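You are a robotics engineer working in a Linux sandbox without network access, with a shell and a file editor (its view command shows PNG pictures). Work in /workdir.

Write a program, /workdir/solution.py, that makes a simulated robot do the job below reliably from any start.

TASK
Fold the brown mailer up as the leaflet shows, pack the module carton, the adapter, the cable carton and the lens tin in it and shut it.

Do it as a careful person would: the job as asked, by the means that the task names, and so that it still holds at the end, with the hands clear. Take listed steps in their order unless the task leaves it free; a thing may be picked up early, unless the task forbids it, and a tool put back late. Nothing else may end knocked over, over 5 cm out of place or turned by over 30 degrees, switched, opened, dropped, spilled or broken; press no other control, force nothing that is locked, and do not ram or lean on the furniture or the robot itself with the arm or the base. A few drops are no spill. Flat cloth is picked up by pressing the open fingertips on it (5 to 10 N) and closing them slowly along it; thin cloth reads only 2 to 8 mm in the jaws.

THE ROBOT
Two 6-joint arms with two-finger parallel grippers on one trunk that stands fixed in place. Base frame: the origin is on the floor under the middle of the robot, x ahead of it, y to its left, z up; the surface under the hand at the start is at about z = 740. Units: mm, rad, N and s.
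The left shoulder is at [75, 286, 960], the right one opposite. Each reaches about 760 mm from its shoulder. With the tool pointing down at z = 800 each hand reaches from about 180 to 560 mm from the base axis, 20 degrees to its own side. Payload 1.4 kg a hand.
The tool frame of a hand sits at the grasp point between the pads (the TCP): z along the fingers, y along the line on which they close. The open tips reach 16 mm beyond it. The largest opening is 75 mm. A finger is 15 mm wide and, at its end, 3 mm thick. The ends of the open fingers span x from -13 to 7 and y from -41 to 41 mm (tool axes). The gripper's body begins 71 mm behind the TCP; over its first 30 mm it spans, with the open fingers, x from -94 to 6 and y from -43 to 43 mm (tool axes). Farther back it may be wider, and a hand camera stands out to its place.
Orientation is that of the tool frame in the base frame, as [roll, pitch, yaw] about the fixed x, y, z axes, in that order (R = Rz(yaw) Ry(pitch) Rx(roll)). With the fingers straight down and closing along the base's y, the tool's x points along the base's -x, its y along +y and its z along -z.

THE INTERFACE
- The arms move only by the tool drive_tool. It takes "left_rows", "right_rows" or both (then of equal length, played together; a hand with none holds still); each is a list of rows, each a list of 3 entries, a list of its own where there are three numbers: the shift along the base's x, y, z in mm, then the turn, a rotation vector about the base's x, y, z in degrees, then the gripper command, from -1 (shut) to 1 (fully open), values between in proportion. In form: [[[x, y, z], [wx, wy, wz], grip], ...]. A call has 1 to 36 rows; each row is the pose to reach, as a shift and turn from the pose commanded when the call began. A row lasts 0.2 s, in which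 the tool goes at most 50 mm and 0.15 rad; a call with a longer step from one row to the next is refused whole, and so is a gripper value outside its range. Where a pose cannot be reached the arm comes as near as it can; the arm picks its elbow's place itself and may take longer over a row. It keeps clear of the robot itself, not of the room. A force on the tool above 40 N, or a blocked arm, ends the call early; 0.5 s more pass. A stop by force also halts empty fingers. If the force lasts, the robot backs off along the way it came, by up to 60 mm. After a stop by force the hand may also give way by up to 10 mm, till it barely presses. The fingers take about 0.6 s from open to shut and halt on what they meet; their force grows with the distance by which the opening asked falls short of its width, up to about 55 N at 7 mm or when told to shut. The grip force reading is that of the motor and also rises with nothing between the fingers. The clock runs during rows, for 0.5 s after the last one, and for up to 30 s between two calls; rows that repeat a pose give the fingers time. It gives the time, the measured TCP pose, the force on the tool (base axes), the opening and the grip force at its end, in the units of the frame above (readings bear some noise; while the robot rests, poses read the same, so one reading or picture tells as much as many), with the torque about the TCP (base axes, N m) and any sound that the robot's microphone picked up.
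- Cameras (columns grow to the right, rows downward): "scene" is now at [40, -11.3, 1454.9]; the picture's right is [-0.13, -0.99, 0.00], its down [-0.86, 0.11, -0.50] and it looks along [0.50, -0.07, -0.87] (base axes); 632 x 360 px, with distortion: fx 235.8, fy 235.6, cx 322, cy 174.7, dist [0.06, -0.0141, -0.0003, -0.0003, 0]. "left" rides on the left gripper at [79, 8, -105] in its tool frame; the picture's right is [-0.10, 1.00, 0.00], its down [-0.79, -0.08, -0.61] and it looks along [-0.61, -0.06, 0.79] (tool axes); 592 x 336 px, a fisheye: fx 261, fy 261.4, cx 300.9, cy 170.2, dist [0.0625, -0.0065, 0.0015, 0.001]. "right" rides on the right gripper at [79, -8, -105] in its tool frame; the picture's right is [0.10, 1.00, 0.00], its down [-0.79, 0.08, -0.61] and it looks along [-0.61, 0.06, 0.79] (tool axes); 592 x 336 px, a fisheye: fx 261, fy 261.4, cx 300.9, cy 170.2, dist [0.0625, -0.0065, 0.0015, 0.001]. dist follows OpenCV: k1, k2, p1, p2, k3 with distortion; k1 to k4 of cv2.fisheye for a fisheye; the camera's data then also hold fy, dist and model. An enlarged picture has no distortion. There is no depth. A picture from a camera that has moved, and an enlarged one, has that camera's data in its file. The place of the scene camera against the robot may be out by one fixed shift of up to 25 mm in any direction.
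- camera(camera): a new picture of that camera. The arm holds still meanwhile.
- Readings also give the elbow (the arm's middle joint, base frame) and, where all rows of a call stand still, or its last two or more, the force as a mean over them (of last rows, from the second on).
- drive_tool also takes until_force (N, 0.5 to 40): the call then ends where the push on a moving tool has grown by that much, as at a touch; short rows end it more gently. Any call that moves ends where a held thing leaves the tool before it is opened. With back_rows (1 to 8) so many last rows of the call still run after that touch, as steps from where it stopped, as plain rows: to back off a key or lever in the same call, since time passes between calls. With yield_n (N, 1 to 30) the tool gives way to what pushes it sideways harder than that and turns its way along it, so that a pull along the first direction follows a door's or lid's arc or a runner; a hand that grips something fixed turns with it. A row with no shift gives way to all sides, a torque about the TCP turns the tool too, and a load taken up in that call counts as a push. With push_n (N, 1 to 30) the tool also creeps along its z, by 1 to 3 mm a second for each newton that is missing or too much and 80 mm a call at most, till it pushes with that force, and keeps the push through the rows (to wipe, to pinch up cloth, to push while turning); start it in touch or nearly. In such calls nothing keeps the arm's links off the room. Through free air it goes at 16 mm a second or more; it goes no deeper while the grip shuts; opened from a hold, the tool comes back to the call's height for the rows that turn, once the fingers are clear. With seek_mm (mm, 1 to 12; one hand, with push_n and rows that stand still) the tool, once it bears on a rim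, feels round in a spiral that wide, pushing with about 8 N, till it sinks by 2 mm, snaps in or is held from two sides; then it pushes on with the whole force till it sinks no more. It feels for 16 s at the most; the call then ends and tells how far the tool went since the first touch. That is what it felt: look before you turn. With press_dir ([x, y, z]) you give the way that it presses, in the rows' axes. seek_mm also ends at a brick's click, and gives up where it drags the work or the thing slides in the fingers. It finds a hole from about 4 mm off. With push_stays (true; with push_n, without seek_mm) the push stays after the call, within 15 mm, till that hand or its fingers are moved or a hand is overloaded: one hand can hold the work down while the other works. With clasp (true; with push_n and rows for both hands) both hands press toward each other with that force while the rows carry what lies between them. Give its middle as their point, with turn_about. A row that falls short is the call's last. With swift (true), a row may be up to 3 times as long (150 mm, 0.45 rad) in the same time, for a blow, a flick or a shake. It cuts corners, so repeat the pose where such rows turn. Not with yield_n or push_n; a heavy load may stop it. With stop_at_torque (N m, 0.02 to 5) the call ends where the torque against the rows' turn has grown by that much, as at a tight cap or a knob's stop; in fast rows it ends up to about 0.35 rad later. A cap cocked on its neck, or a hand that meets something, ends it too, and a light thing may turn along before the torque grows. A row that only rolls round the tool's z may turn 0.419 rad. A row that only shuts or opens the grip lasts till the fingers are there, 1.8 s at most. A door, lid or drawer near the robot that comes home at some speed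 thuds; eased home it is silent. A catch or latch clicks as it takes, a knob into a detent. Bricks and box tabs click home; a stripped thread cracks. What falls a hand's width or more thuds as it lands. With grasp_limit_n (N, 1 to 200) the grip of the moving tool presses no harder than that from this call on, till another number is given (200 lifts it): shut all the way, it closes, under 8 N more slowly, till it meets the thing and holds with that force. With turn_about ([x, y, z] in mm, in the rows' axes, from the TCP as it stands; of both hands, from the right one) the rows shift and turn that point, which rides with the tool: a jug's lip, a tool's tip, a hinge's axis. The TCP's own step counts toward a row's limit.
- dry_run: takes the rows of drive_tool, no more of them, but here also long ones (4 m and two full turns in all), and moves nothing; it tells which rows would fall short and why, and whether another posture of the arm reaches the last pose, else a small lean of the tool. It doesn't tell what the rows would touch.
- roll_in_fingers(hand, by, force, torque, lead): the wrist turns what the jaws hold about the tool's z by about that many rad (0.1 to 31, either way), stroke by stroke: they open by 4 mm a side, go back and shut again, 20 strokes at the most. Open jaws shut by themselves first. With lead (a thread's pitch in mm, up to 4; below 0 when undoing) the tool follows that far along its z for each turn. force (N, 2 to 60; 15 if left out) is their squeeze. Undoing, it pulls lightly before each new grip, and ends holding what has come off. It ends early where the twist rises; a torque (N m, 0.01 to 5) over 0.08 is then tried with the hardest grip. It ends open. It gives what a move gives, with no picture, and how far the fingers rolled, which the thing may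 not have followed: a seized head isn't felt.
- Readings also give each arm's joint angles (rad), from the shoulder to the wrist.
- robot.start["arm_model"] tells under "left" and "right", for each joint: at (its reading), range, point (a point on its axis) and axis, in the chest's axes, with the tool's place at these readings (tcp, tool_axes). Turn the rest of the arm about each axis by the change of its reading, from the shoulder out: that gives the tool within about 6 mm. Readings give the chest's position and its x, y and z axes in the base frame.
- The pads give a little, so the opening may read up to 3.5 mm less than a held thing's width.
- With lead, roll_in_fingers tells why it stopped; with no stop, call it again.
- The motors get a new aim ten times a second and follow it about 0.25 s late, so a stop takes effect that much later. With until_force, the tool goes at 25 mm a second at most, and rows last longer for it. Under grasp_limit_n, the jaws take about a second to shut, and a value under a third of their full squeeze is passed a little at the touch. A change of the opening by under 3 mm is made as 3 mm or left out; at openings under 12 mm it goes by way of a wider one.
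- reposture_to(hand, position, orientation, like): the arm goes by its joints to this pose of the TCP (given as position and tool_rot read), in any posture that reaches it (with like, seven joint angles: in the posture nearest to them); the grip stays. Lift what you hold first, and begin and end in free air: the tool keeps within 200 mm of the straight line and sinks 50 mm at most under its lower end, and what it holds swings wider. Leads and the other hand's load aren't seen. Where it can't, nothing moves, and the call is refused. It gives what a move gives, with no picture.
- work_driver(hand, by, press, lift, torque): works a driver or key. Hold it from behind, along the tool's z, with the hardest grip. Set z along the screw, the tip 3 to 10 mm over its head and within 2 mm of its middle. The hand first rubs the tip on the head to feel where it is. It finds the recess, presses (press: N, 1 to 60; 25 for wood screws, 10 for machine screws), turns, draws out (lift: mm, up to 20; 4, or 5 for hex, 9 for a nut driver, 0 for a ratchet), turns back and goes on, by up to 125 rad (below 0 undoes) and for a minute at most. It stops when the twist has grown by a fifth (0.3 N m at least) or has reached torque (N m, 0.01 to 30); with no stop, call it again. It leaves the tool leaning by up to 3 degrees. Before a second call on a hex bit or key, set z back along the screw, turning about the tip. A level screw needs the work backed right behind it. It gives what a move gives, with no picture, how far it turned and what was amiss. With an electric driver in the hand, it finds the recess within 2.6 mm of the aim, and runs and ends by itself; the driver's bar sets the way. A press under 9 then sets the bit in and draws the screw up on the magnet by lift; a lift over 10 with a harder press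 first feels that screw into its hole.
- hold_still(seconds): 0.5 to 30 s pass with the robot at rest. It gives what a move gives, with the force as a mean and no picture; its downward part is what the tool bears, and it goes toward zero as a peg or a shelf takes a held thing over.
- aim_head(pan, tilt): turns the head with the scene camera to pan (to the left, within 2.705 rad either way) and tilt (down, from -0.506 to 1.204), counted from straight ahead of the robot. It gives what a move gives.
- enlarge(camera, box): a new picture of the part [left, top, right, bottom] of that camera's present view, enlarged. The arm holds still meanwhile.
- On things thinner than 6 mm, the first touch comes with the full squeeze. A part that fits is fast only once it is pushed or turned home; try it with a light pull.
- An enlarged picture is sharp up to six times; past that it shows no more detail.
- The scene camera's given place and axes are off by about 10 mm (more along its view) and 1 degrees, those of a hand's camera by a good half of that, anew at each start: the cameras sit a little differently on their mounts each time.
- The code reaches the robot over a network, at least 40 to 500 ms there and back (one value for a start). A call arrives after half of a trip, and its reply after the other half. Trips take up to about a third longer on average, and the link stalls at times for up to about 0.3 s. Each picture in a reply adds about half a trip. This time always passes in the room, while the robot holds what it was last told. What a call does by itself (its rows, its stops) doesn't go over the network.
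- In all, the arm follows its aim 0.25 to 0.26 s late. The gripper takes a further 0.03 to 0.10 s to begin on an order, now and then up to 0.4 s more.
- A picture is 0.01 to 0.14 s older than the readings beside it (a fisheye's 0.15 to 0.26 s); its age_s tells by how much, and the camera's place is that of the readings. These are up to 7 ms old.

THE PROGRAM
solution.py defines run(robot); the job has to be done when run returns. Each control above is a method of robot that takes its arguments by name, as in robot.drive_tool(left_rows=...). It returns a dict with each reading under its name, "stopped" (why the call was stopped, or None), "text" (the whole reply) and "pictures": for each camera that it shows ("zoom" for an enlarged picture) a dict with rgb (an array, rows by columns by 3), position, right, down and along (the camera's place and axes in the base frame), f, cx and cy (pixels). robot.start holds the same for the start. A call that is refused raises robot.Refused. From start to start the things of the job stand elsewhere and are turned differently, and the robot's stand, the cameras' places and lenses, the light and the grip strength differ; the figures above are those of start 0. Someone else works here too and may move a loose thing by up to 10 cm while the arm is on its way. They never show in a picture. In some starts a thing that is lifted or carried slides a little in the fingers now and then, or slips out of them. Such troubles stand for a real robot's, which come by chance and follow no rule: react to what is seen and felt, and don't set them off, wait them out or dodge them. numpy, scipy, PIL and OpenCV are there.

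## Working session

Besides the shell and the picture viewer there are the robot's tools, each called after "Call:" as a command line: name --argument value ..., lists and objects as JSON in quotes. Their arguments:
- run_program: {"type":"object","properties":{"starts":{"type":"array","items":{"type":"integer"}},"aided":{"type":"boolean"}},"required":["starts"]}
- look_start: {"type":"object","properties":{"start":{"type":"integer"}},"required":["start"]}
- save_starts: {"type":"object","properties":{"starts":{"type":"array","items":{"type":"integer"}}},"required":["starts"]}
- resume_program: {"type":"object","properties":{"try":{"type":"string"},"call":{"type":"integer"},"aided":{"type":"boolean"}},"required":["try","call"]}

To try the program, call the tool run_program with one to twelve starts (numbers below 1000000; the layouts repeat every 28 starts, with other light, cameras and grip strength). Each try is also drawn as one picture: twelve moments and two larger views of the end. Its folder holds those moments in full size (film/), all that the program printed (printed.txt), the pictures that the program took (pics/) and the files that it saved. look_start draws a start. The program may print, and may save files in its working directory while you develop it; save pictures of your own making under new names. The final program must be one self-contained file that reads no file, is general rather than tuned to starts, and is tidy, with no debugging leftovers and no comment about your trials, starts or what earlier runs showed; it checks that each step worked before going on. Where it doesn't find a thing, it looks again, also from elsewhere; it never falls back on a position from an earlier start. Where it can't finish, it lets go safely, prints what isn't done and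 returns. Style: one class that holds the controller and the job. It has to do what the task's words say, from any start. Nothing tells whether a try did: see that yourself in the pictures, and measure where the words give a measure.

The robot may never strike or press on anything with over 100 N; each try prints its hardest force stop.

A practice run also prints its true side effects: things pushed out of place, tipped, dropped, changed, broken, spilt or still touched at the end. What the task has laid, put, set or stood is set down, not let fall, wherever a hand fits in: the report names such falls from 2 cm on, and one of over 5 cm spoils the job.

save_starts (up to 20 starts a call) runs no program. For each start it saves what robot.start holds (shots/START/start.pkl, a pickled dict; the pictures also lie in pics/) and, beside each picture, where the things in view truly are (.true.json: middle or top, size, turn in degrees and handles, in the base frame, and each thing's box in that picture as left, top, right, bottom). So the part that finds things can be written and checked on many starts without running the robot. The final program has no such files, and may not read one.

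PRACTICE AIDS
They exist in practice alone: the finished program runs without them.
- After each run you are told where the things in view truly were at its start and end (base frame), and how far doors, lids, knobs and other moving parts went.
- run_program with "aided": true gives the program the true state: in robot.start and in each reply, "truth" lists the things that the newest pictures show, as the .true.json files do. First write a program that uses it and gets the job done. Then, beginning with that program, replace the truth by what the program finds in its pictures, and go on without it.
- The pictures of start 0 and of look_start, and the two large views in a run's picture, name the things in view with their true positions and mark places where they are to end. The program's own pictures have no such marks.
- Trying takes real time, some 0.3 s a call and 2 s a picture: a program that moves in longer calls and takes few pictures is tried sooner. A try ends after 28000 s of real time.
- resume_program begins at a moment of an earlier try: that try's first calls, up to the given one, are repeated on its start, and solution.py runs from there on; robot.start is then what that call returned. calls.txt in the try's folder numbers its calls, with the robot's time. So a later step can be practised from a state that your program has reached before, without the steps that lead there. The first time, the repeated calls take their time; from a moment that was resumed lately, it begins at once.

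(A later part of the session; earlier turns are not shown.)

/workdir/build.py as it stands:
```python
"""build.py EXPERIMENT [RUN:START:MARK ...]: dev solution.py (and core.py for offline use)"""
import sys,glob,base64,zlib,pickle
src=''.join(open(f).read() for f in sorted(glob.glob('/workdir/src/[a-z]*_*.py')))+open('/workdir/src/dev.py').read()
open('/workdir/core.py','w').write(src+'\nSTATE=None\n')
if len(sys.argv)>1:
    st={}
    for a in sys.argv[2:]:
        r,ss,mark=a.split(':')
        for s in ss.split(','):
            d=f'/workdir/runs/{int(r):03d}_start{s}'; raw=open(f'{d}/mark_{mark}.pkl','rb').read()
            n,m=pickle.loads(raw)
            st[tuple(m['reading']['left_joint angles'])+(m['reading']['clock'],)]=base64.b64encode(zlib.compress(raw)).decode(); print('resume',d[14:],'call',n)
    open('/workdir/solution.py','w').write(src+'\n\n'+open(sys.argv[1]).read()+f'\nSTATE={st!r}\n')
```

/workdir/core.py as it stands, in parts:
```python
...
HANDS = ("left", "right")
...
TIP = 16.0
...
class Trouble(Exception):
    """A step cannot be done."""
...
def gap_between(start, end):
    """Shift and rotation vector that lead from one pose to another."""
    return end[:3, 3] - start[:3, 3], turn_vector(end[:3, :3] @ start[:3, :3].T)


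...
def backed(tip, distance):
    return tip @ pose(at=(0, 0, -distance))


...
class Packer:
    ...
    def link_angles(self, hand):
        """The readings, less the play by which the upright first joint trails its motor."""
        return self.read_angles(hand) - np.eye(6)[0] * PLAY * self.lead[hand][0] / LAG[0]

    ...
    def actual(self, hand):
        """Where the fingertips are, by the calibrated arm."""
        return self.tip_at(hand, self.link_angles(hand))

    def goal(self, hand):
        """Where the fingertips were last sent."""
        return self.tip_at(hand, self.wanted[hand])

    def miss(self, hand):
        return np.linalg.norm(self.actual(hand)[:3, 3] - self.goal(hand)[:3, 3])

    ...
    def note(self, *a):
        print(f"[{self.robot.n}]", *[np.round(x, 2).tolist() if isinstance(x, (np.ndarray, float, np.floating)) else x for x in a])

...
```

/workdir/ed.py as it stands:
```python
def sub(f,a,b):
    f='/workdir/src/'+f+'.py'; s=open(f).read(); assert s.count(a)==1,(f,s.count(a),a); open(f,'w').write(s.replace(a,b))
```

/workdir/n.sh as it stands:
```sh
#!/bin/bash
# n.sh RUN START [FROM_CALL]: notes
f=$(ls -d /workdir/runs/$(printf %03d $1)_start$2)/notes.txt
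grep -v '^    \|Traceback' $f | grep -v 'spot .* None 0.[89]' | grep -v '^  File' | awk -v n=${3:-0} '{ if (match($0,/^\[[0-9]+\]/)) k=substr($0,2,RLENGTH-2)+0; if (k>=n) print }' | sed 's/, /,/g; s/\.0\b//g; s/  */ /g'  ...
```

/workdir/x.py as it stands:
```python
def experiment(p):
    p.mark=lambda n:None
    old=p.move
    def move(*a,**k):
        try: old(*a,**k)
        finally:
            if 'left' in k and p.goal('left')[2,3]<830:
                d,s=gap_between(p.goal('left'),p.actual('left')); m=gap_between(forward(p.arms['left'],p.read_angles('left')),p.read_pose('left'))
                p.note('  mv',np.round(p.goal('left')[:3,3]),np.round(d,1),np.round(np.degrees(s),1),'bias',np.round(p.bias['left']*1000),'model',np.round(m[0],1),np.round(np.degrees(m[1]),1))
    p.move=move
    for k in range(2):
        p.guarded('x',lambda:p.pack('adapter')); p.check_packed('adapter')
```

Call:
resume_program --try "085_start49" --call 366 --aided true

```text
start 49: the program ran to its end; ended at 872 s after 50 calls; force stops 1, the hardest at 40 N; side effects: none; picture: runs/086_start49/film.png
truly, at the start (base frame, mm): brown mailer middle [389.0, -119.0, 741.0], turned -108.0 degrees; module carton middle [498.0, 149.0, 752.0], turned -65.0 degrees; brown mailer inside top [393.0, -120.0, 743.0], turned -108.0 degrees; adapter middle [727.0, 163.0, 749.0], turned 147.0 degrees; cable carton middle [517.0, -385.0, 748.0], turned -88.0 degrees; lens tin middle [450.0, -445.0, 750.0], turned -79.0 degrees; power lead middle [405.0, 357.0, 742.0]; power lead middle [405.0, 452.0, 742.0]; power plug middle [519.0, 382.0, 746.0], turned -90.0 degrees; power plug middle [519.0, 428.0, 746.0], turned -90.0 degrees; power plug middle [519.0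, 333.0, 746.0], turned -90.0 degrees; power plug middle [519.0, 477.0, 746.0], turned -90.0 degrees; power plug middle [519.0, 525.0, 746.0], turned -90.0 degrees; brown mailer right inner wall middle [331.0, -301.0, 741.0], turned to 0.0 degrees (shut 90.0, open 0.0); brown mailer right wall top middle [341.0, -271.0, 741.0], turned to 0.0 degrees (shut 90.0, open 0.0); brown mailer right outer wall middle [351.0, -240.0, 741.0], turned to -0.0 degrees (shut 90.0, open 0.0)
truly, at the end (base frame, mm): brown mailer middle [424.0, 12.0, 741.0], turned -87.0 degrees; module carton middle [445.0, 53.0, 755.0], turned -177.0 degrees; brown mailer inside top [428.0, 13.0, 743.0], turned -87.0 degrees; adapter middle [596.0, 260.0, 769.0], turned -95.0 degrees; cable carton middle [517.0, -385.0, 748.0], turned -88.0 degrees; lens tin middle [450.0, -445.0, 750.0], turned -79.0 degrees; power lead middle [405.0, 357.0, 742.0]; power lead middle [405.0, 452.0, 742.0]; power plug middle [519.0, 382.0, 746.0], turned -90.0 degrees; power plug middle [519.0, 428.0, 746.0], turned -90.0 degrees; power plug middle [519.0, 333.0, 746.0], turned -90.0 degrees; power plug middle [519.0, 477.0, 746.0], turned -90.0 degrees; power plug middle [519.0, 525.0, 746.0], turned -90.0 degrees; brown mailer left lid wing middle [478.0, 123.0, 855.0], turned to -0.2 degrees (shut 90.0, open 0.0); brown mailer left wall top middle [419.0, 107.0, 800.0], turned to 80.8 degrees (shut 90.0, open 0.0); brown mailer left outer wall middle [419.0, 111.0, 771.0], turned to 89.6 degrees (shut 90.0, open 0.0)
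truly, parts that move: brown mailer right inner wall turns from 90 (shut) to 0 (open) degrees: 0 at the start, -0.6 to 109.9 on the way, 95.2 at the end; brown mailer right wall top turns from 90 (shut) to 0 (open) degrees: 0 at the start, -0.1 to 123.9 on the way, 84.1 at the end; brown mailer right outer wall turns from 90 (shut) to 0 (open) degrees: -0 at the start, -0 to 90.4 on the way, 89.6 at the end; brown mailer right front ear turns from 90 (shut) to 0 (open) degrees: -0 at the start, -12.5 to 147.7 on the way, 89.5 at the end; brown mailer right back ear turns from 90 (shut) to 0 (open) degrees: 0 at the start, -11.8 to 155.3 on the way, 89.5 at the end; brown mailer right lid wing turns from 90 (shut) to 0 (open) degrees: 0 at the start, -1.5 to 0.1 on the way, -1.5 at the end; brown mailer left front ear turns from 90 (shut) to 0 (open) degrees: -0 at the start, -12.5 to 148.7 on the way, 89.5 at the end; brown mailer left inner wall turns from 90 (shut) to 0 (open) degrees: 0 at the start, -0.7 to 109.5 on the way, 98.4 at the end
real time 44 cpu 9
```

```bash
cd /workdir; W=220 ./n.sh 86 49; ls runs/086_start49/pics | head -40
```

```text
[367] mv [584,238,809] [-7.9,2.1,-7.3] [1.3,-0.6,0.4] bias [-0,0,-1,0,-0,-0] model [0.4,0.6,0.9] [0.1,-0.1,0]
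[368] spot adapter left 0.89 [595.82,212.52] 21
[369] mv [591,224,777] [-7.3,4.9,-9.8] [1.9,-0.3,0.4] bias [-0,0,-1,0,-0,-0] model [-0.2,0.5,0.2] [0.1,0,0]
[370] mv [591,224,777] [-7.6,2.5,-9.5] [0.7,-0.1,-0] bias [-3,16,-17,16,-16,-4] model [-0.6,0.1,-0.4] [-0,0.1,-0.1]
[371] mv [591,224,777] [-9.3,2.3,-12.2] [0.4,0.7,0.2] bias [-4,32,-33,32,-27,-2] model [-0.3,0.2,-0.2] [0.1,0.1,0]
[372] mv [591,224,777] [-11.7,1.7,-17.1] [0.1,1.8,0.1] bias [-3,48,-48,48,-31,-3] model [-0.2,-0.1,0.1] [-0.1,0.1,-0]
[373] mv [591,224,777] [-11.9,0.7,-15.5] [0.1,2.2,0] bias [-2,49,-64,64,-30,-2] model [0,0.2,0.7] [0,-0.1,0.1]
[374] spot adapter left 0.84 [595.99,210.84] 21
[375] mv [597,209,745] [-11.1,6.2,-2.8] [1,1.7,1.2] bias [-2,45,-58,58,-28,-2] model [0.1,-0.2,-0.1] [-0.1,0,-0]
[375] down [-11.15,6.2,-2.84] [[602,219,749]]
[376] mv [597,209,745] [-4,4.7,-3.2] [0.9,0.2,0.8] bias [-2,45,-58,58,-28,-2] model [-0.2,0.1,-0.3] [0.1,0,0.1]
[376] holds 39.5 40
[377] mv [597,209,780] [-13.6,3.7,-15] [1.1,2.1,0.6] bias [-2,40,-52,52,-24,-2] model [-0.3,-0,0.1] [0,0,0]
[377] holds 39.5 40
[377] move adapter to [565,260] -4.25
[378] mv [567,260,780] [-8.9,4.6,-10.7] [1.5,2.1,0.2] bias [-0,10,-14,14,-6,-1] model [-0.1,0.3,0] [-0,-0,0]
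[379] mv [567,260,780] [1.5,1,-0.1] [0,0,0.2] bias [-1,-3,-19,1,-22,4] model [-0.3,0,-0.2] [-0,0,0]
[380] mv [567,260,780] [-1.7,-0.5,-1.6] [-0.3,0.1,-0] bias [0,-7,-11,-3,-24,2] model [-0.5,0.7,0] [-0,0,-0]
[381] mv [567,260,780] [-1,1.6,1.4] [0.5,0.2,0.2] bias [1,-6,-18,2,-19,1] model [0.1,0.1,0.1] [-0,-0,-0]
[382] mv [567,260,780] [3.1,-1.2,1.6] [-0.5,-0.6,-0.3] bias [0,-4,-15,-7,-27,1] model [-0.5,-0.2,-0.5] [0,0.1,-0]
[382] holds 39.5 40
[383] mv [567,260,756] [-1.7,-1.1,-3.9] [-0.3,0.3,-0.4] bias [0,-4,-14,-6,-24,1] model [0.3,0.2,1] [-0.1,-0.1,-0]
[384] mv [567,260,745] [-2.1,-2,-2] [-0.3,0.3,-0.4] bias [0,-4,-14,-6,-24,1] model [0.1,0.8,-0.3] [0.1,-0,0.1]
[385] mv [567,260,745] [-2.1,-3.8,-2] [-0.7,0.4,-0.7] bias [0,-4,-14,-6,-24,1] model [-0.3,0.3,-0.1] [0,0.1,0.1]
[386] mv [567,260,780] [0.9,-4.2,1.6] [-0.3,-0.3,-0.7] bias [0,-3,-12,-5,-21,1] model [0,0.2,-0] [0,-0,0]
[389] inspect 939 [415.42,8.46] -87.62 L=0/-99
[395] packed? adapter [-242.93,162.25,-1.5] 177.62
[396] mv [567,282,810] [-5.8,2.8,-6.3] [0.9,-1.5,0] bias [0,-0,-1,-0,-1,0] model [0.2,0.5,0.3] [0,-0,-0]
[397] spot adapter left 0.88 [566.93,256.2] 85
[398] mv [568,267,778] [-5.6,3.8,-8.3] [0.8,-1.6,0.4] bias [0,-0,-1,-0,-1,0] model [0.2,0.4,-0.1] [0.1,-0.1,0]
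[399] mv [568,267,778] [-8.5,-0,-10] [0.4,-0.7,-0.1] bias [2,16,-17,16,-12,-5] model [-0.9,0.1,-0.4] [-0,0.1,0.1]
[400] mv [567,267,778] [-9.8,0.5,-13] [-0,0,-0.1] bias [-1,32,-33,32,-18,-6] model [0.1,-0.3,0.1] [0,-0,0]
[401] mv [567,267,778] [-13.1,-0.8,-16.7] [-0.3,1.1,0.1] bias [0,48,-49,48,-18,-3] model [0.5,0.4,0.5] [0,-0.2,0.1]
[402] mv [567,267,778] [-12.4,-0,-16.8] [0,1.2,-0.1] bias [0,64,-65,64,-14,-5] model [0.1,-0.2,0.4] [-0.1,-0.1,-0.1]
[403] spot adapter left 0.84 [568.62,258.41] 89
[404] STOP stopped in row 6 (left hand): the force on the tool passed its limit at 40 N (the readings
[404] mv [565,259,743] [0,0,0] [0,0,0] bias [0,0,0,0,0,0] model [-0.2,0,0.2] [0.1,-0,-0]
x: a move was cut short: stopped in row 6 (left hand): the force on the tool passed its limit at 40 N (the readings are from after the stop); the commanded pose is now the measured one
[406] mv [565,259,743] [0.1,-0,0] [-0,-0,-0] bias [0,0,0,0,0,0] model [-0.2,0,0.2] [0.1,-0,-0]
[407] mv [565,259,818] [-0.9,-0.8,-1] [0,0.1,-0.1] bias [0,0,0,0,0,0] model [-0.4,0.3,-0.1] [0.1,0.1,-0]
[410] inspect 940 [415.38,8.46] -87.47 L=0/-99
[416] packed? adapter [-245.19,200.96,-1.5] 23.8
418_zoom.json
418_zoom.png
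420_left.json
420_left.png
426_left.json
426_left.png
441_scene.json
441_scene.png
442_zoom.json
442_zoom.png
443_scene.json
443_scene.png
444_zoom.json
444_zoom.png
445_zoom.json
445_zoom.png
446_zoom.json
446_zoom.png
447_zoom.json
447_zoom.png
448_zoom.json
448_zoom.png
450_left.json
450_left.png
456_left.json
456_left.png
462_scene.json
462_scene.png
463_zoom.json
463_zoom.png
464_scene.json
464_scene.png
465_zoom.json
465_zoom.png
466_zoom.json
466_zoom.png
467_zoom.json
467_zoom.png
468_zoom.json
468_zoom.png
```

```bash
cd /workdir; sed -n 1,250p src/c_fold.py
```

```text
    # ------------------------------------------------------------ working on the mailer

    def at(self, rotation, point, part=(0, 0, 0), push=None, **more):
        """A station in the mailer's frame that brings a part of the hand to a point."""
        if push is not None:
            more["push"] = self.box[:3, :3] @ push
        return dict(pose=self.box @ pose(rotation, np.subtract(point, rotation @ part)), **more)

    def on_arc(self, rotation, crease, degrees, radius, part=(0, 0, 0), inward=0, onward=0, **more):
        """A station on a panel's outer face, pushing toward the crease and on round it."""
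        along, normal = swung(crease, degrees)
        return self.at(rotation, crease.origin + radius * along - CARD / 2 * normal, part,
                       onward * normal - inward * along, **more)

    def where(self, hand, part=(0, 0, 0)):
        return carry(invert(self.box) @ self.actual(hand), part)

    def fold_felt(self, hand, crease, part=(0, 0, 0)):
        """How far a panel is folded whose outer face the hand bears on."""
        arm = self.where(hand, part) - crease.origin
        out, up = arm @ crease.out, arm @ crease.up
        return (np.degrees(np.arctan2(up, out) + CARD / 2 / np.hypot(up, out)) + 90) % 360 - 90

    def go(self, hand, speed, *stations):
        self.move(speed=speed, **{hand: stations})

    def come(self, hand, first, *more):
        """Brings a free hand to a station over all that is in the way, and then through further ones."""
        way = self.route(hand, first["pose"], self.heights())
        self.go(hand, 35, *[{**first, **station, "rows": 1} for station in way], *more)

    def wait(self, seconds):
        self.reading = self.robot.hold_still(seconds=seconds)

    def hold(self, hand, rotation, point, force=14, top=0.0):
        """Presses the card to the table, or a thing of that height to the card."""
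        point = np.array([*point, 3.5 + top])
        self.go(hand, 30, self.at(rotation, point + 45 * UP, grip=-1), self.at(rotation, point + 10 * UP))
        self.go(hand, 6, self.at(rotation, point), dict(push=-force * UP))
        if abs(self.where(hand)[2] - top) > 9:
            raise Trouble(f"the {hand} hand does not rest on the mailer")

    def hold_floor(self, hand):
        s, rotation = SIDE[hand], tilt(hand, 20, 27)
        self.come(hand, self.at(rotation, (s * 70, -30, 120), grip=-1), self.at(rotation, (s * 22, -5, 70)))
        self.hold(hand, rotation, (s * 22, -5))

    def hold_wall(self, hand):
        """Sets the slightly open fingers astride a side wall and presses it down. Gives the station to leave by."""
        s, rotation, grip = SIDE[hand], tilt(hand, 55, 3), grip_for(11)
        upper = pad_tip(rotation, grip, UP)
        away = self.at(rotation, (s * 150, -15, 105), grip=grip)
        self.come(hand, away, self.at(rotation, (s * 106, -8, 64), upper))
        self.settle(hand, 2)
        self.go(hand, 4, self.at(rotation, (s * 92, -8, 64), upper))
        self.go(hand, 4, self.at(rotation, (s * 92, -8, 59), upper, (0, 0, -3)))
        self.go(hand, 6, dict(push=self.box[:3, :3] @ (-2 * s, 0, -14)))
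        if self.where(hand, upper)[2] < 50:
            raise Trouble(f"the {hand} hand has missed the wall")
        return away

    def hold_load(self, hand):
        """Presses on a packed thing in the front row. Gives the station to leave by."""
        body, rotation = self.things["adapter" if hand == "left" else "lens tin"], tilt(hand, 9, 26)
        u, v, _ = carry(invert(self.box), body.place[:3, 3]) + (0, 6, 0)
        away = self.at(rotation, (u, -50, 125), grip=-1)
        self.come(hand, away)
        self.hold(hand, rotation, (u, min(v, -18)), top=body.size[2])
        return away

    def let_go(self, hand, height=75):
        self.go(hand, 10, dict(push=(0, 0, 0)), dict(pose=raised(self.goal(hand), height)))

    def step_aside(self, hand):
        self.go(hand, 30, self.at(tilt(hand, 30, 15), (SIDE[hand] * 190, -20, 110), push=(0, 0, 0)))

    def pinch(self, hand, *stations):
        self.go(hand, 8, *stations, dict(rows=2))
        if not 0.8 < self.reading[hand + "_finger_gap"] < 7:
            raise Trouble(f"the {hand} hand has missed the card")

    def lift_edge(self, hand, rotation, part, crease, radius, force, lifting):
        """Sets a finger on the table beside a flat panel, pushes it against the panel's edge
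        and lifts that by friction, through the given stations."""
        def reach():
            arm = self.where(hand, part) - crease.origin
            return np.hypot(arm @ crease.out, arm @ crease.up)

        out = np.array(crease.out, float)
        edge = crease.origin + radius * out - UP
        for more in (0, 1, -1):
            beside = edge + 11 * out
            self.go(hand, 30, self.at(rotation, beside + 45 * UP, part, (0, 0, 0)), self.at(rotation, beside + 10 * UP, part))
            self.settle(hand, 2.5)
            self.go(hand, 4, self.at(rotation, beside, part, -(3 + more) * UP), self.at(rotation, edge, part, -2 * out - 2.5 * UP),
                    self.at(rotation, edge, part, -(force + more) * out - 1.5 * UP))
            before = reach()
            self.tell('edge', [hand])
            self.go(hand, 6, *lifting)
            self.tell(f'lifted {radius:.0f} {before:.1f} {reach():.1f}', [])
            if reach() > min(before, radius) - 8:
                return
        raise Trouble(f"the card slips off the {hand} hand")

    def press_fold(self, hand, crease, degrees, part=(0, 0, 0)):
        """Bears on a panel until it is folded that far, and gives the crease time to set."""
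        normal = self.box[:3, :3] @ swung(crease, degrees)[1]
        for _ in range(5):
            short = degrees - self.fold_felt(hand, crease, part)
            if short < 3 or self.push[hand] @ normal > 12:
                break
            self.go(hand, 3, dict(push=self.push[hand] + normal * min(0.16 * short, 2.5)))
        self.wait(6)
        self.tell(f'pressed {self.fold_felt(hand, crease, part):.0f} {self.push[hand] @ normal:.1f}', [])

    # ------------------------------------------------------------ the front and back walls

    def crease_front_wall(self):
        """Tips the floor up about the back crease, takes the front wall by its faces and keeps
        it upright while the floor comes down again. Ends with the fingers astride the wall."""
        hinge, facing = Crease(np.array([68, 56.5, 0]), (0, -1, 0), UP), (1, 0, 0)
        holding, rotation, grip = lean(40, -100, (-1, 0, 0)), lean(7, 0, facing), grip_for(66)
        part = pad_tip(rotation, grip, (0, -1, 0))
        self.come("left", self.at(holding, (-60, 80, 90), grip=-1))
        self.hold("left", holding, (-50, 90), 18)
        self.come("right", self.at(rotation, (68, -130, 70), part, grip=grip))

        def tipped(degrees, radius, inward, onward):
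            leaning = lean(np.interp(degrees, (24, 47, 70, 90), (7, 20, 20, 0)), 0, facing)
            opening = grip_for(np.interp(degrees, (35, 60), (66, 38)))
            return self.on_arc(leaning, hinge, degrees, radius, pad_tip(leaning, opening, (0, -1, 0)),
                               inward, onward, grip=opening)

        def astride(floor, wall, **more):
            point = hinge.origin + 113 * swung(hinge, floor)[0] + 33 * swung(hinge, wall)[0]
            return self.at(lean(90 - wall, 0, facing), point, **more)

        self.lift_edge("right", rotation, part, hinge, 170.3, 6, [tipped(3, 170, 6, 0.5), tipped(12, 170, 6, 1), tipped(24, 169, 5.5, 1.5)])
        self.go("right", 9, tipped(35, 168, 4, 1.5), tipped(47, 166, 2.5, 1.2))
        self.tell('47', [])
        self.go("right", 9, tipped(60, 160, 0.8, 1.2), tipped(78, 146, 0.5, 1.2))
        self.tell('up', ['right'])
        self.folds["back wall"] = 35
        self.pinch("right", astride(77, 81, grip=-1, rows=5))
        self.wait(3)
        self.go("right", 10, astride(55, 70, push=(0, 0, 0)))
        self.let_go("left", 25)
        self.go("left", 30, self.at(lean(40, -90, (-1, 0, 0)), (-205, 88, 60)))
        self.go("right", 10, astride(30, 76, push=-UP), astride(12, 83))
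        self.go("right", 8, astride(0, 90, push=-3 * UP))
        self.folds["front wall"] = 45
        self.tell('upright', ['right'])

    def raise_front_wall(self):
        front, holding = Crease(np.array([68, -56.5, 0]), (0, -1, 0), UP), lean(38, -85)
        rotation = lean(10, 0, (1, 0, 0))
        part = pad_tip(rotation, 0, (0, -1, 0))
        fresh = self.folds["front wall"] < 35
        if fresh:
            self.crease_front_wall()
            self.go("left", 30, self.at(holding, (-205, 12, 85)))
        else:
            self.come("left", self.at(holding, (-205, 12, 85), grip=-1))
        self.go("left", 30, self.at(holding, (-60, 12, 80)))
        self.hold("left", holding, (-50, 12))
        if fresh:
            self.go("right", 8, self.on_arc(rotation, front, 88, 36, part, 0, 1, grip=0, rows=4))
        else:
            start = self.folds["front wall"]
            self.come("right", self.at(rotation, (68, -70 - 57 * np.cos(np.radians(start)), 85), part, grip=0))
            self.go("right", 8, self.at(rotation, (68, -70 - 57 * np.cos(np.radians(start)), 32), part),
                    self.on_arc(rotation, front, max(start, 75), 45, part, 0, 1.5))
        self.go("right", 5, *[self.on_arc(rotation, front, degrees, 44, part, 0, force)
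                              for degrees, force in [(90, 2.5), (105, 3), (125, 4), (150, 5)]])
        self.press_fold("right", front, 152, part)
        self.go("right", 8, *[self.on_arc(rotation, front, degrees, radius, part)
                              for degrees, radius in [(125, 46), (100, 48), (70, 55), (65, 85)]])
        self.folds["front wall"] = 85
        self.let_go("left")

    def raise_back_wall(self):
        """Hooks a finger under the lid, which stands off the table by now, and swings it over."""
        def hooked(degrees, radius, u, slope, bearing, force=0.0):
            return self.on_arc(lean(slope, bearing), Crease(np.array([u, 56.5, 0]), (0, 1, 0), UP),
                               degrees, radius, onward=force)

        self.come("left", self.at(lean(45, -80), (-125, -15, 75), grip=-1))
        self.hold("left", lean(45, -80), (-125, -15))
        start = self.folds["back wall"]
        swing = [(25, 190, 56, 58, 62), (42, 188, 56, 58, 68, 0.3), (60, 184, 56, 58, 78, 0.7),
                 (85, 182, 56, 55, 90, 1.2), (108, 175, 50, 45, 90, 1.5)]
        swing = swing[max(0, sum(station[0] < start - 6 for station in swing) - 1):]
        degrees, radius, _, slope, bearing = swing[0][:5]
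        self.come("right", dict(hooked(degrees + 5, radius, 185, slope, bearing), grip=-1))
        self.go("right", 12, hooked(degrees, radius, 110, slope, bearing), hooked(*swing[0][:5]))
        self.tell('hook', ['right'])
        self.go("right", 10, *[hooked(*station) for station in swing[1:]])
        self.go("right", 10, hooked(118, 110, 20, 35, 90, 2.5), hooked(135, 100, 10, 35, 90, 3),
                hooked(146, 75, 10, 35, 90, 4.5), hooked(150, 46, 10, 35, 90, 7))
        self.press_fold("right", Crease(np.array([10, 56.5, 0]), (0, 1, 0), UP), 150)
        self.go("right", 10, hooked(125, 50, 10, 35, 90), hooked(100, 60, 20, 35, 90), hooked(70, 70, 40, 35, 90),
                self.at(lean(35, 80), (190, 100, 70)))
        self.folds["back wall"] = 85
        self.let_go("left")

    # ------------------------------------------------------------ the ears

    def fold_ears(self, hand):
        s, back, front = SIDE[hand], f"{hand} back ear", f"{hand} front ear"
        self.hold_floor(OTHER[hand])

        def behind(ear, degrees, radius, off, rotation, force):
            along, normal = swung(ear, degrees)
            return self.at(rotation, ear.origin + radius * along - off * normal, push=force * normal)

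        if self.folds[back] < 68:
            ear = Crease(np.array([s * 95, 56.5, 11]), (s, 0, 0), (0, -1, 0))
            self.come(hand, self.at(tilt(hand, 48, 5), (s * 190, 80, 70), grip=-1),
                      self.at(tilt(hand, 48, 0), (s * 175, 92, 25)), self.at(tilt(hand, 48, 0), (s * 136, 90, 12)))
            self.go(hand, 9, *[behind(ear, degrees, radius, off, tilt(hand, *angles), force)
                               for degrees, radius, off, angles, force in [
                (-10, 41, 6.5, (48, 0, 0), 0.8), (20, 41, 6.5, (48, 0, 0), 0.8), (55, 40, 5.5, (46, 12, 0), 0.8),
                (90, 39, 4.5, (45, 28, 0), 0.8), (120, 39, 5.5, (35, 38, 20), 0.8), (143, 39, 6.5, (25, 42, 20), 1.5),
                (154, 39, 6.5, (22, 42, 20), 1.5)]])
            self.wait(3)
            self.go(hand, 15, self.at(tilt(hand, 30, 35, 10), (s * 72, 2, 25), push=(0, 0, 0)),
                    self.at(tilt(hand, 30, 30, 10), (s * 85, -10, 75)))
            self.folds[back] = 82
            self.tell('back ear', [])
        if self.folds[front] < 68:
            ear = Crease(np.array([s * 95, -56.5, 11]), (s, 0, 0), (0, 1, 0))
            self.come(hand, self.at(tilt(hand, 40, 20, 90), (s * 140, -88, 80), grip=-1),
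                      self.at(tilt(hand, 44, 20, 90), (s * 136, -86, 12)))
            self.go(hand, 9, *[behind(ear, degrees, radius, off, tilt(hand, 45, ahead, 90), 0.8)
                               for degrees, radius, off, ahead in [(-10, 41, 4.5, 20), (20, 41, 4.5, 20), (55, 40, 5.5, 15),
                                                                   (90, 39, 5.5, 8), (120, 39, 5.5, 2), (150, 39, 5.5, 0)]])
            self.wait(3)
            self.go(hand, 12, self.at(tilt(hand, 35, 5, 90), (s * 70, -14, 35), push=(0, 0, 0)),
                    self.at(tilt(hand, 35, 10, 90), (s * 85, -14, 85)))
            self.folds[front] = 82
            self.tell('front ear', [])
        self.step_aside(hand)
        self.let_go(OTHER[hand])

    def square_walls(self, hand):
        """Pushes the front and back walls upright; the ears, standing on the floor, keep them so."""
        s, rotation = SIDE[hand], tilt(hand, 25, 10, 90)
        self.come(hand, self.at(rotation, (s * 75, -88, 85), grip=-1), self.at(rotation, (s * 70, -82, 42)))
        self.go(hand, 6, self.at(rotation, (s * 70, -60, 42), push=(0, 1.5, 0)))
```

```bash
cd /workdir; sed -n 251,491p src/c_fold.py
```

```text
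        self.go(hand, 12, self.at(rotation, (s * 70, -80, 42), push=(0, 0, 0)), self.at(rotation, (s * 100, -80, 90)))
        rotation = lean(40, s * 90)
        self.go(hand, 30, self.at(tilt(hand, 35, 10, 30), (s * 190, 0, 80)), self.at(rotation, (s * 180, 100, 45)),
                self.at(rotation, (s * 80, 95, 42)))
        self.go(hand, 6, self.at(rotation, (s * 70, 66, 42), push=(0, -1.5, 0)))
        self.go(hand, 12, self.at(rotation, (s * 80, 92, 42), push=(0, 0, 0)))
        self.go(hand, 30, self.at(rotation, (s * 190, 95, 50)))
        self.tell('squared', [])

    # ------------------------------------------------------------ the rolled side walls

    def crease_inner_wall(self, hand):
        """Pushes on the inner wall's edge and swings it up about the wall's top."""
        s, radius = SIDE[hand], 64.5
        out, plumb = np.array([s, 0, 0]), tilt(hand, -1, -2, -2)
        crease = Crease(np.array([s * 156.2, -30, 0]), out, UP)

        def on_edge(degrees, share=1.0):
            along, normal = swung(crease, degrees)
            push = 1.8 * min(1, 0.15 + degrees / 45) * normal - np.interp(degrees, (20, 50), (7, 5.5)) * along
            point = crease.origin + radius * along + 3 * np.cos(np.radians(min(degrees, 90))) * out
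            return self.at(tilt(hand, -1, -2, np.interp(degrees, (50, 100), (-2, -62))), point, push=share * push)

        self.come(hand, self.at(plumb, (s * 240, -30, 75), grip=-1))
        self.lift_edge(hand, plumb, (0, 0, 0), crease, radius + 3, 8, list(map(on_edge, (12, 25, 38, 50))))
        self.go(hand, 7, *map(on_edge, (63, 76, 89, 102, 115, 128)))
        self.wait(3)
        self.go(hand, 10, on_edge(110, 0.8), on_edge(93, 0.6), on_edge(75, 0.3))
        self.go(hand, 12, self.at(plumb, crease.origin + (radius + 25) * swung(crease, 75)[0], push=(0, 0, 0)))
        self.folds[f"{hand} wall top"], self.folds[f"{hand} inner wall"] = 68, 0
        self.tell('creased', [])

    def crease_outer_wall(self, hand):
        """Takes the raised inner wall by its faces and lifts the outer wall with it."""
        s = SIDE[hand]
        crease = Crease(np.array([s * 98.2, -26, 0]), (s, 0, 0), UP)
        outer = self.folds[f"{hand} outer wall"]
        inner = outer + self.folds[f"{hand} wall top"] + self.folds[f"{hand} inner wall"]

        def on_wall(outer, inner, distance, ahead=20, **more):
            point = crease.origin + 58 * swung(crease, outer)[0] + distance * swung(crease, inner)[0]
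            return self.at(tilt(hand, 90 - inner, ahead), point, **more)

        self.go(hand, 12, on_wall(outer, inner, 80, 18, grip=0.2), on_wall(outer, inner, 38, 18))
        self.pinch(hand, dict(grip=-1, rows=4))
        self.go(hand, 8, *[on_wall(outer, inner, 38, push=1.5 * swung(crease, outer)[1])
                           for outer, inner in [(15, 78), (40, 88), (72, 98)]])
        self.wait(2)
        self.go(hand, 12, on_wall(45, 95, 40, push=(0, 0, 0)), dict(grip=0.3, rows=3),
                self.at(tilt(hand, 10, 20), (s * 140, -26, 122)))
        self.folds[f"{hand} outer wall"] = 38
        self.tell('carried', [])

    def astride_wall(self, hand, u, w, inward, gap, across=0.0, down=0.0):
        s, rotation, grip = SIDE[hand], tilt(hand, inward, 18), grip_for(gap)
        return self.at(rotation, (s * u, -26, w), pad_tip(rotation, grip, (s, 0, 0)), (-s * across, 0, -down),
                       grip=grip, rows=3)

    def cage_wall(self, hand):
        """One finger pushes the outer wall up while the other rolls the inner wall down."""
        self.go(hand, 20, self.astride_wall(hand, 215, 95, 35, 48), self.astride_wall(hand, 200, 38, 44, 48))
        for station in [(160, 36, 44, 48, 0.7, 0), (125, 39, 44, 48, 1.2, 0), (102, 47, 40, 48, 1.4, 0),
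                        (101.5, 35, 30, 48, 1.2, 1), (101, 26, 12, 40, 1, 1.5), (101, 14, 3, 38, 0.5, 2.5),
                        (101, 5, -2, 36, 0, 3), (101, 4, -3, 27, 0, 1.5), (101, 4, -3, 19, 0, 1)]:
            self.go(hand, 6, self.astride_wall(hand, *station), dict(rows=1))
        self.tell('caged', [hand])
        self.mark('caged_' + hand)

    def lock_wall(self, hand):
        """Squeezes the inner wall's foot over its slots till the tabs click in."""
        s = SIDE[hand]
        self.go(hand, 6, self.astride_wall(hand, 102, 4, -6, 13, 0, 1), dict(rows=1))
        self.tell(f'cage {self.reading[hand + "_finger_gap"]} {self.reading[hand + "_gripper_force"]}', [hand])
        self.move(speed=6, squeeze=16, **{hand: [self.astride_wall(hand, 100.5, 2.5, -9, 8, 0, 4), dict(rows=4)]})
        self.tell(f'squeeze {self.reading[hand + "_finger_gap"]} {self.reading[hand + "_gripper_force"]}', [hand])
        self.move(speed=12, squeeze=200, **{hand: [dict(grip=grip_for(23), rows=3), self.astride_wall(hand, 106, 6, -2, 23),
                                                   self.astride_wall(hand, 106, 80, 0, 23)]})
        rotation = tilt(hand, 5, 15)
        self.go(hand, 12, self.at(rotation, (s * 93, -10, 80), grip=-1))
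        self.go(hand, 5, self.at(rotation, (s * 93, -10, 60)), dict(push=-10 * UP))
        self.tell('seat', [hand])
        self.let_go(hand, 45)
        self.folds.update({f"{hand} {name}": 90 for name in ("outer wall", "wall top", "inner wall", "front ear", "back ear")})

    def roll_wall(self, hand):
        self.hold_floor(OTHER[hand])
        outer = self.folds[f"{hand} outer wall"]
        inner = self.folds[f"{hand} wall top"] + self.folds[f"{hand} inner wall"]
        if not self.locked:
            self.square_walls(hand)
        if outer < 25 and inner < 45:
            self.crease_inner_wall(hand)
        else:
            self.come(hand, self.at(tilt(hand, 22, 18), (SIDE[hand] * 190, -26, 130), grip=0.2))
        if outer < 25:
            self.crease_outer_wall(hand)
        self.cage_wall(hand)
        self.lock_wall(hand)
        self.step_aside(hand)
        self.let_go(OTHER[hand])

    def inspect_side(self, hand):
        """A side wall is locked if its tabs were heard to click and it stays upright."""
        loose = dict.fromkeys([f"{hand} outer wall", f"{hand} wall top", f"{hand} inner wall"], (0, 100))
        if self.clicked:
            self.folds.update(dict.fromkeys([*loose, *STANDING], 89))
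        self.inspect(loose if self.locked or self.clicked else {**loose, **STANDING})
        if self.clicked and self.folded(80, f"{hand} outer wall"):
            self.locked.add(hand)
        self.clicked = False

    # ------------------------------------------------------------ the lid

    def fold_wing(self, hand):
        """Hooks the wing's edge with the side of a finger, whose tip then lays the wing on the lid."""
        def behind(degrees, radius, up_finger, angles, force):
            rotation, hinge = tilt(hand, *angles), 56 - 55 * np.sin(np.radians(self.folds["lid"]))
            crease = Crease(np.array([s * 87.3, hinge, 112 + 0.5 * up_finger]), (s, 0, 0), (0, -1, 0))
            part = tip_corner(rotation, swung(crease, degrees)[1]) * (1, 1 + up_finger / 22, 1) - up_finger * UP
            return self.on_arc(rotation, crease, degrees, radius, part, 0, force)

        s, holder = SIDE[hand], OTHER[hand]
        away = self.hold_wall(holder) if self.folded(45, f"{holder} wing") else self.hold_load(holder)
        self.come(hand, self.at(tilt(hand, 50, 15), (s * 200, 30, 120), grip=-1), self.at(tilt(hand, 55, 15), (s * 165, 85, 114)))
        self.go(hand, 12, behind(-22, 52, 22, (55, 15, 0), 0))
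        self.go(hand, 7, *[behind(*station) for station in [
            (0, 48, 22, (55, 18, 0), 1.5), (20, 48, 22, (55, 30, 5), 2.5), (45, 48, 19, (50, 45, 20), 2.5),
            (68, 48, 15, (47, 54, 40), 2.5), (95, 36, 0, (47, 54, 40), 2.5), (125, 37, 0, (47, 54, 40), 2.5),
            (150, 38, 0, (47, 54, 40), 2.5), (172, 38, 0, (45, 58, 50), 3.5), (180, 38, 0, (45, 58, 50), 4.5)]])
        self.wait(3)
        self.go(hand, 12, self.at(tilt(hand, 40, 45, 30), (s * 64, 0, 108), push=(0, 0, 0)),
                self.at(tilt(hand, 40, 30, 10), (s * 110, -25, 115)))
        self.folds[f"{hand} wing"] = 95
        self.step_aside(hand)
        self.let_go(holder, 50)
        self.go(holder, 25, away)

    def fold_tuck(self):
        """Takes the tuck flap by its faces and bends it forward."""
        def on_tuck(ahead, lid, tuck, distance, **more):
            return self.at(tilt("right", 0, ahead, 90), on_lid(lid, tuck, distance)[0] + (28, 0, 0), **more)

        lid, tuck = self.folds["lid"], self.folds["tuck"]
        self.come("right", self.at(tilt("right", 10, 45, 60), (60, -30, 200), grip=0.8), on_tuck(30 + tuck, lid, tuck, 64))
        self.go("right", 12, on_tuck(25 + tuck, lid, tuck, 14))
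        self.pinch("right", on_tuck(25 + tuck, 0, 25 + tuck, 12, grip=-1, rows=5))
        self.go("right", 10, on_tuck(55, -3, 58, 12), on_tuck(85, -6, 91, 12))
        self.wait(3)
        self.go("right", 10, on_tuck(50, 4, 46, 12))
        self.go("right", 12, dict(grip=-0.3, rows=3), on_tuck(50, 4, 46, 70))
        self.folds.update(lid=7, tuck=43)
        self.go("right", 30, self.at(tilt("right", 10, 45, 60), (140, -60, 200)))

    def on_lid_top(self, lid, slope, gap, back=0.0, down=0.0):
        """A station with the right hand's far finger on the lid and its near one before the tuck flap."""
        rotation, grip = tilt("right", 0, slope, 90), grip_for(gap)
        return self.at(rotation, on_lid(lid, 0, -46, 1.5)[0] + (10, 0, 0), pad_tip(rotation, grip, (0, 1, 0)),
                       (0, back, -down), grip=grip, rows=4)

    def lid_felt(self):
        far = pad_tip(tilt("right", 0, 0, 90), self.grip["right"], (0, 1, 0))
        return self.fold_felt("right", Crease(np.array([0, 57.5, 58.2]), UP, (0, -1, 0)), far)

    def swing_lid(self):
        """The near finger keeps the tuck flap bent in while the far one brings the lid down,
        till the flap is behind the front wall."""
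        def on_tuck(lid, tuck, distance, slope, gap, onward=0.0, along_push=0.0, outside=1.5):
            point, along, normal = on_lid(lid, tuck, distance, outside)
            rotation, grip = tilt("right", 0, slope, 90), grip_for(gap)
            part = pad_tip(rotation, grip, (0, -1, 0)) * (1 + 3 / gap * (lid + tuck < 90 + slope))
            return self.at(rotation, point + (10, 0, 0), part, onward * normal + along_push * along, grip=grip)

        def bear(degrees, slope, gap, back, down):
            borne = np.clip((degrees - lid - 8) / 28, 0, 1)
            self.go("right", 5, self.on_lid_top(degrees, slope, gap, back + 1.5 * (1 - borne), down * borne))

        lid, tuck = self.folds["lid"], self.folds["tuck"]
        slope = np.interp(lid, (7, 40), (25, 15))
        self.come("right", on_tuck(lid, tuck, 60, slope + 5, 66, outside=45))
        self.go("right", 15, on_tuck(lid, tuck, 41, slope, 66, outside=12))
        self.settle("right", 1.5)
        self.go("right", 7, on_tuck(lid, tuck, 41, slope, 66, 0.3))
        for station in [(12, 65, 41, 22, 66, 1.8, -0.3), (25, 80, 41, 20, 66, 2.6, -0.3), (40, 88, 41, 15, 62, 2.7)]:
            if station[0] > lid or station[0] == 40:
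                self.go("right", 7, on_tuck(max(min(lid, 48), station[0]), *station[1:]))
        self.tell('near', ['right'])
        for station in [(48, 7, 53, 2, 1.5), (55, 14, 50, 1.5, 2.5), (62, 21, 47, 1.5, 3.5), (68, 21, 47, 1.2, 4.5)]:
            bear(*station)
            if self.lid_felt() < station[0] - 14:
                raise Trouble("the lid catches")
            self.settle("right", 2.5)
            self.tell(f'both {self.lid_felt():.0f}', ['right'])
        for force in (5, 6.5, 8):
            if self.lid_felt() < 69:
                bear(72, 17, 47, 0.8, force)
        self.tell(f'entered {self.lid_felt():.0f}', ['right'])
        if self.lid_felt() < 67:
            raise Trouble("the lid catches")

    def press_lid(self):
        """Lifts the near finger over the front wall and presses the lid home with the far one."""
        self.go("right", 5, self.on_lid_top(73, 3, 52, 0, 5))
        self.tell(f'raised {self.lid_felt():.0f}', ['right'])
        self.go("right", 5, self.on_lid_top(80, -4, 56, -0.5, 6), self.on_lid_top(90, -8, 56, 0, 9))
        self.wait(5)
        self.tell(f'pressed {self.lid_felt():.0f}', ['right'])
        self.folds.update(lid=min(90, self.lid_felt()), tuck=90)
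        self.let_go("right", 60)

    def inspect_lid(self):
        """From above a half open lid looks like a shut one, so a hand looks from the side as well."""
        self.inspect({"lid": (-20, 95), "tuck": (0, 110)})
        if not self.folded(30, "lid"):
            return self.inspect_wings()
        self.come("right", self.at(tilt("right", 42, 10), (250, -45, 130), grip=1), dict(rows=2))
        self.folds.update(lid_from_aside(self.look("right"), self.box, self.folds))
        self.note('side view', self.folds["lid"], self.folds["tuck"])
        self.park()

    def inspect_wings(self):
        self.inspect({"lid": (-20, 35), "left wing": (0, 125), "right wing": (0, 125)})

    def fold_wings(self):
        for hand in HANDS * 2:
            self.attempt(f"folding the {hand} wing", lambda: self.fold_wing(hand), self.inspect_wings,
                         lambda: self.folded(89, f"{hand} wing"))

    def shut_lid(self):
        self.fold_wings()
        self.hold_wall("left")
        if not self.folded(30, "tuck"):
            self.fold_tuck()
            self.inspect({"lid": (-20, 40), "tuck": (0, 90)})
        if not self.folded(30, "tuck"):
            raise Trouble("the tuck flap has sprung back")
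        if self.folded(60, "lid") and self.folded(80, "tuck"):
            self.come("right", self.on_lid_top(40, 3, 52))
        else:
            self.swing_lid()
        self.press_lid()
        self.let_go("left", 40)
```

```bash
cd /workdir; python3 - <<'P'
from ed import sub
sub('b_ctl','''        self.owed, self.wanted, self.push, self.lead, self.bias = {}, {}, {}, {}, {}
''','''        self.owed, self.wanted, self.push, self.lead, self.bias = {}, {}, {}, {}, {}
        self.adrift = set()
''')
sub('b_ctl','''            if self.owed and not why: self.note('SLACK', list(self.owed))
''','''            self.adrift.update(self.owed, (hand for hand, *_ in short))
            if self.owed and not why: self.note('SLACK', list(self.owed))
''')
sub('b_ctl','''        for _ in range(4):
            if self.miss(hand) < within:
                return
            if self.miss(hand) > 22:
                raise Trouble(f"the {hand} hand is held up")
            error = np.clip(self.wanted[hand] - self.link_angles(hand), -0.02, 0.02)
''','''        for tolerance in within * np.array([1, 1.1, 1.3, 1.6]):
            if self.miss(hand) < tolerance:
                return
            if self.miss(hand) > 22:
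                raise Trouble(f"the {hand} hand is held up")
            error = self.wanted[hand] - self.link_angles(hand)
            error *= 0.06 / max(0.06, np.abs(error).max())
''')
sub('b_ctl','''        for hand in ways:
            if self.miss(hand) > 14:
                self.note('ASTRAY', hand, gap_between(self.actual(hand), self.goal(hand))[0])
                tool = backed(self.sent[hand], TIP)
                self.reading = self.robot.reposture_to(
                    hand=hand, position=tool[:3, 3].tolist(), like=self.reading[hand + "_joint angles"],
                    orientation=Rotation.from_matrix(tool[:3, :3]).as_euler("xyz").tolist())
''','''        for hand in HANDS:
            if hand in self.adrift or self.miss(hand) > 14:
                self.anchor(hand)

    def anchor(self, hand):
        """Rows count from the pose last commanded, which is known but roughly after a stop: this sets it anew."""
        tool = backed(self.sent[hand], TIP)
        before = gap_between(self.goal(hand), self.actual(hand))[0]
        self.reading = self.robot.reposture_to(
            hand=hand, position=tool[:3, 3].tolist(), like=self.reading[hand + "_joint angles"],
            orientation=Rotation.from_matrix(tool[:3, :3]).as_euler("xyz").tolist())
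        self.adrift.discard(hand)
        self.note('anchor', hand, before, gap_between(self.goal(hand), self.actual(hand))[0])
''')
sub('dev',"dict(head=(0, 1.0),","dict(adrift=set(HANDS), head=(0, 1.0),")
P
sed -i 's/    for k in range(2):/    p.park()\n    for k in range(2):/' x.py; python3 build.py x.py 85:49:packing_the_module_carton
```

```text
resume 085_start49 call 366
```

Call:
resume_program --try "085_start49" --call 366 --aided true

```text
start 49: the program ran to its end; ended at 876 s after 48 calls; force stops 0; side effects: none; picture: runs/087_start49/film.png
truly, at the start (base frame, mm): brown mailer middle [389.0, -119.0, 741.0], turned -108.0 degrees; module carton middle [498.0, 149.0, 752.0], turned -65.0 degrees; brown mailer inside top [393.0, -120.0, 743.0], turned -108.0 degrees; adapter middle [727.0, 163.0, 749.0], turned 147.0 degrees; cable carton middle [517.0, -385.0, 748.0], turned -88.0 degrees; lens tin middle [450.0, -445.0, 750.0], turned -79.0 degrees; power lead middle [405.0, 357.0, 742.0]; power lead middle [405.0, 452.0, 742.0]; power plug middle [519.0, 382.0, 746.0], turned -90.0 degrees; power plug middle [519.0, 428.0, 746.0], turned -90.0 degrees; power plug middle [519.0, 333.0, 746.0], turned -90.0 degrees; power plug middle [519.0, 477.0, 746.0], turned -90.0 degrees; power plug middle [519.0, 525.0, 746.0], turned -90.0 degrees; brown mailer right inner wall middle [331.0, -301.0, 741.0], turned to 0.0 degrees (shut 90.0, open 0.0); brown mailer right wall top middle [341.0, -271.0, 741.0], turned to 0.0 degrees (shut 90.0, open 0.0); brown mailer right outer wall middle [351.0, -240.0, 741.0], turned to -0.0 degrees (shut 90.0, open 0.0)
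truly, at the end (base frame, mm): brown mailer middle [424.0, 12.0, 741.0], turned -87.0 degrees; module carton middle [445.0, 53.0, 755.0], turned -177.0 degrees; brown mailer inside top [428.0, 13.0, 743.0], turned -87.0 degrees; adapter middle [395.0, 41.0, 752.0], turned 2.0 degrees; cable carton middle [517.0, -385.0, 748.0], turned -88.0 degrees; lens tin middle [450.0, -445.0, 750.0], turned -79.0 degrees; power lead middle [405.0, 357.0, 742.0]; power lead middle [405.0, 452.0, 742.0]; power plug middle [519.0, 382.0, 746.0], turned -90.0 degrees; power plug middle [519.0, 428.0, 746.0], turned -90.0 degrees; power plug middle [519.0, 333.0, 746.0], turned -90.0 degrees; power plug middle [519.0, 477.0, 746.0], turned -90.0 degrees; power plug middle [519.0, 525.0, 746.0], turned -90.0 degrees; brown mailer left lid wing middle [478.0, 123.0, 855.0], turned to -0.2 degrees (shut 90.0, open 0.0); brown mailer left wall top middle [419.0, 107.0, 800.0], turned to 80.8 degrees (shut 90.0, open 0.0); brown mailer left front ear middle [388.0, 106.0, 769.0], turned to 89.5 degrees (shut 90.0, open 0.0)
truly, parts that move: brown mailer right inner wall turns from 90 (shut) to 0 (open) degrees: 0 at the start, 0 to 95.2 on the way, 95.2 at the end; brown mailer right wall top turns from 90 (shut) to 0 (open) degrees: 0 at the start, 0 to 84.1 on the way, 84.1 at the end; brown mailer right outer wall turns from 90 (shut) to 0 (open) degrees: -0 at the start, -0 to 89.5 on the way, 89.5 at the end; brown mailer left lid wing turns from 90 (shut) to 0 (open) degrees: -0.2 at the start, -0.2 to -0.2 on the way, -0.2 at the end; brown mailer left wall top turns from 90 (shut) to 0 (open) degrees: 80.8 at the start, 80.8 to 80.8 on the way, 80.8 at the end; brown mailer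 left front ear turns from 90 (shut) to 0 (open) degrees: 89.5 at the start, 89.5 to 89.5 on the way, 89.5 at the end; brown mailer left outer wall turns from 90 (shut) to 0 (open) degrees: 89.6 at the start, 89.6 to 89.6 on the way, 89.6 at the end; brown mailer left inner wall turns from 90 (shut) to 0 (open) degrees: 98.4 at the start, 98.4 to 98.4 on the way, 98.4 at the end
real time 45 cpu 5
```

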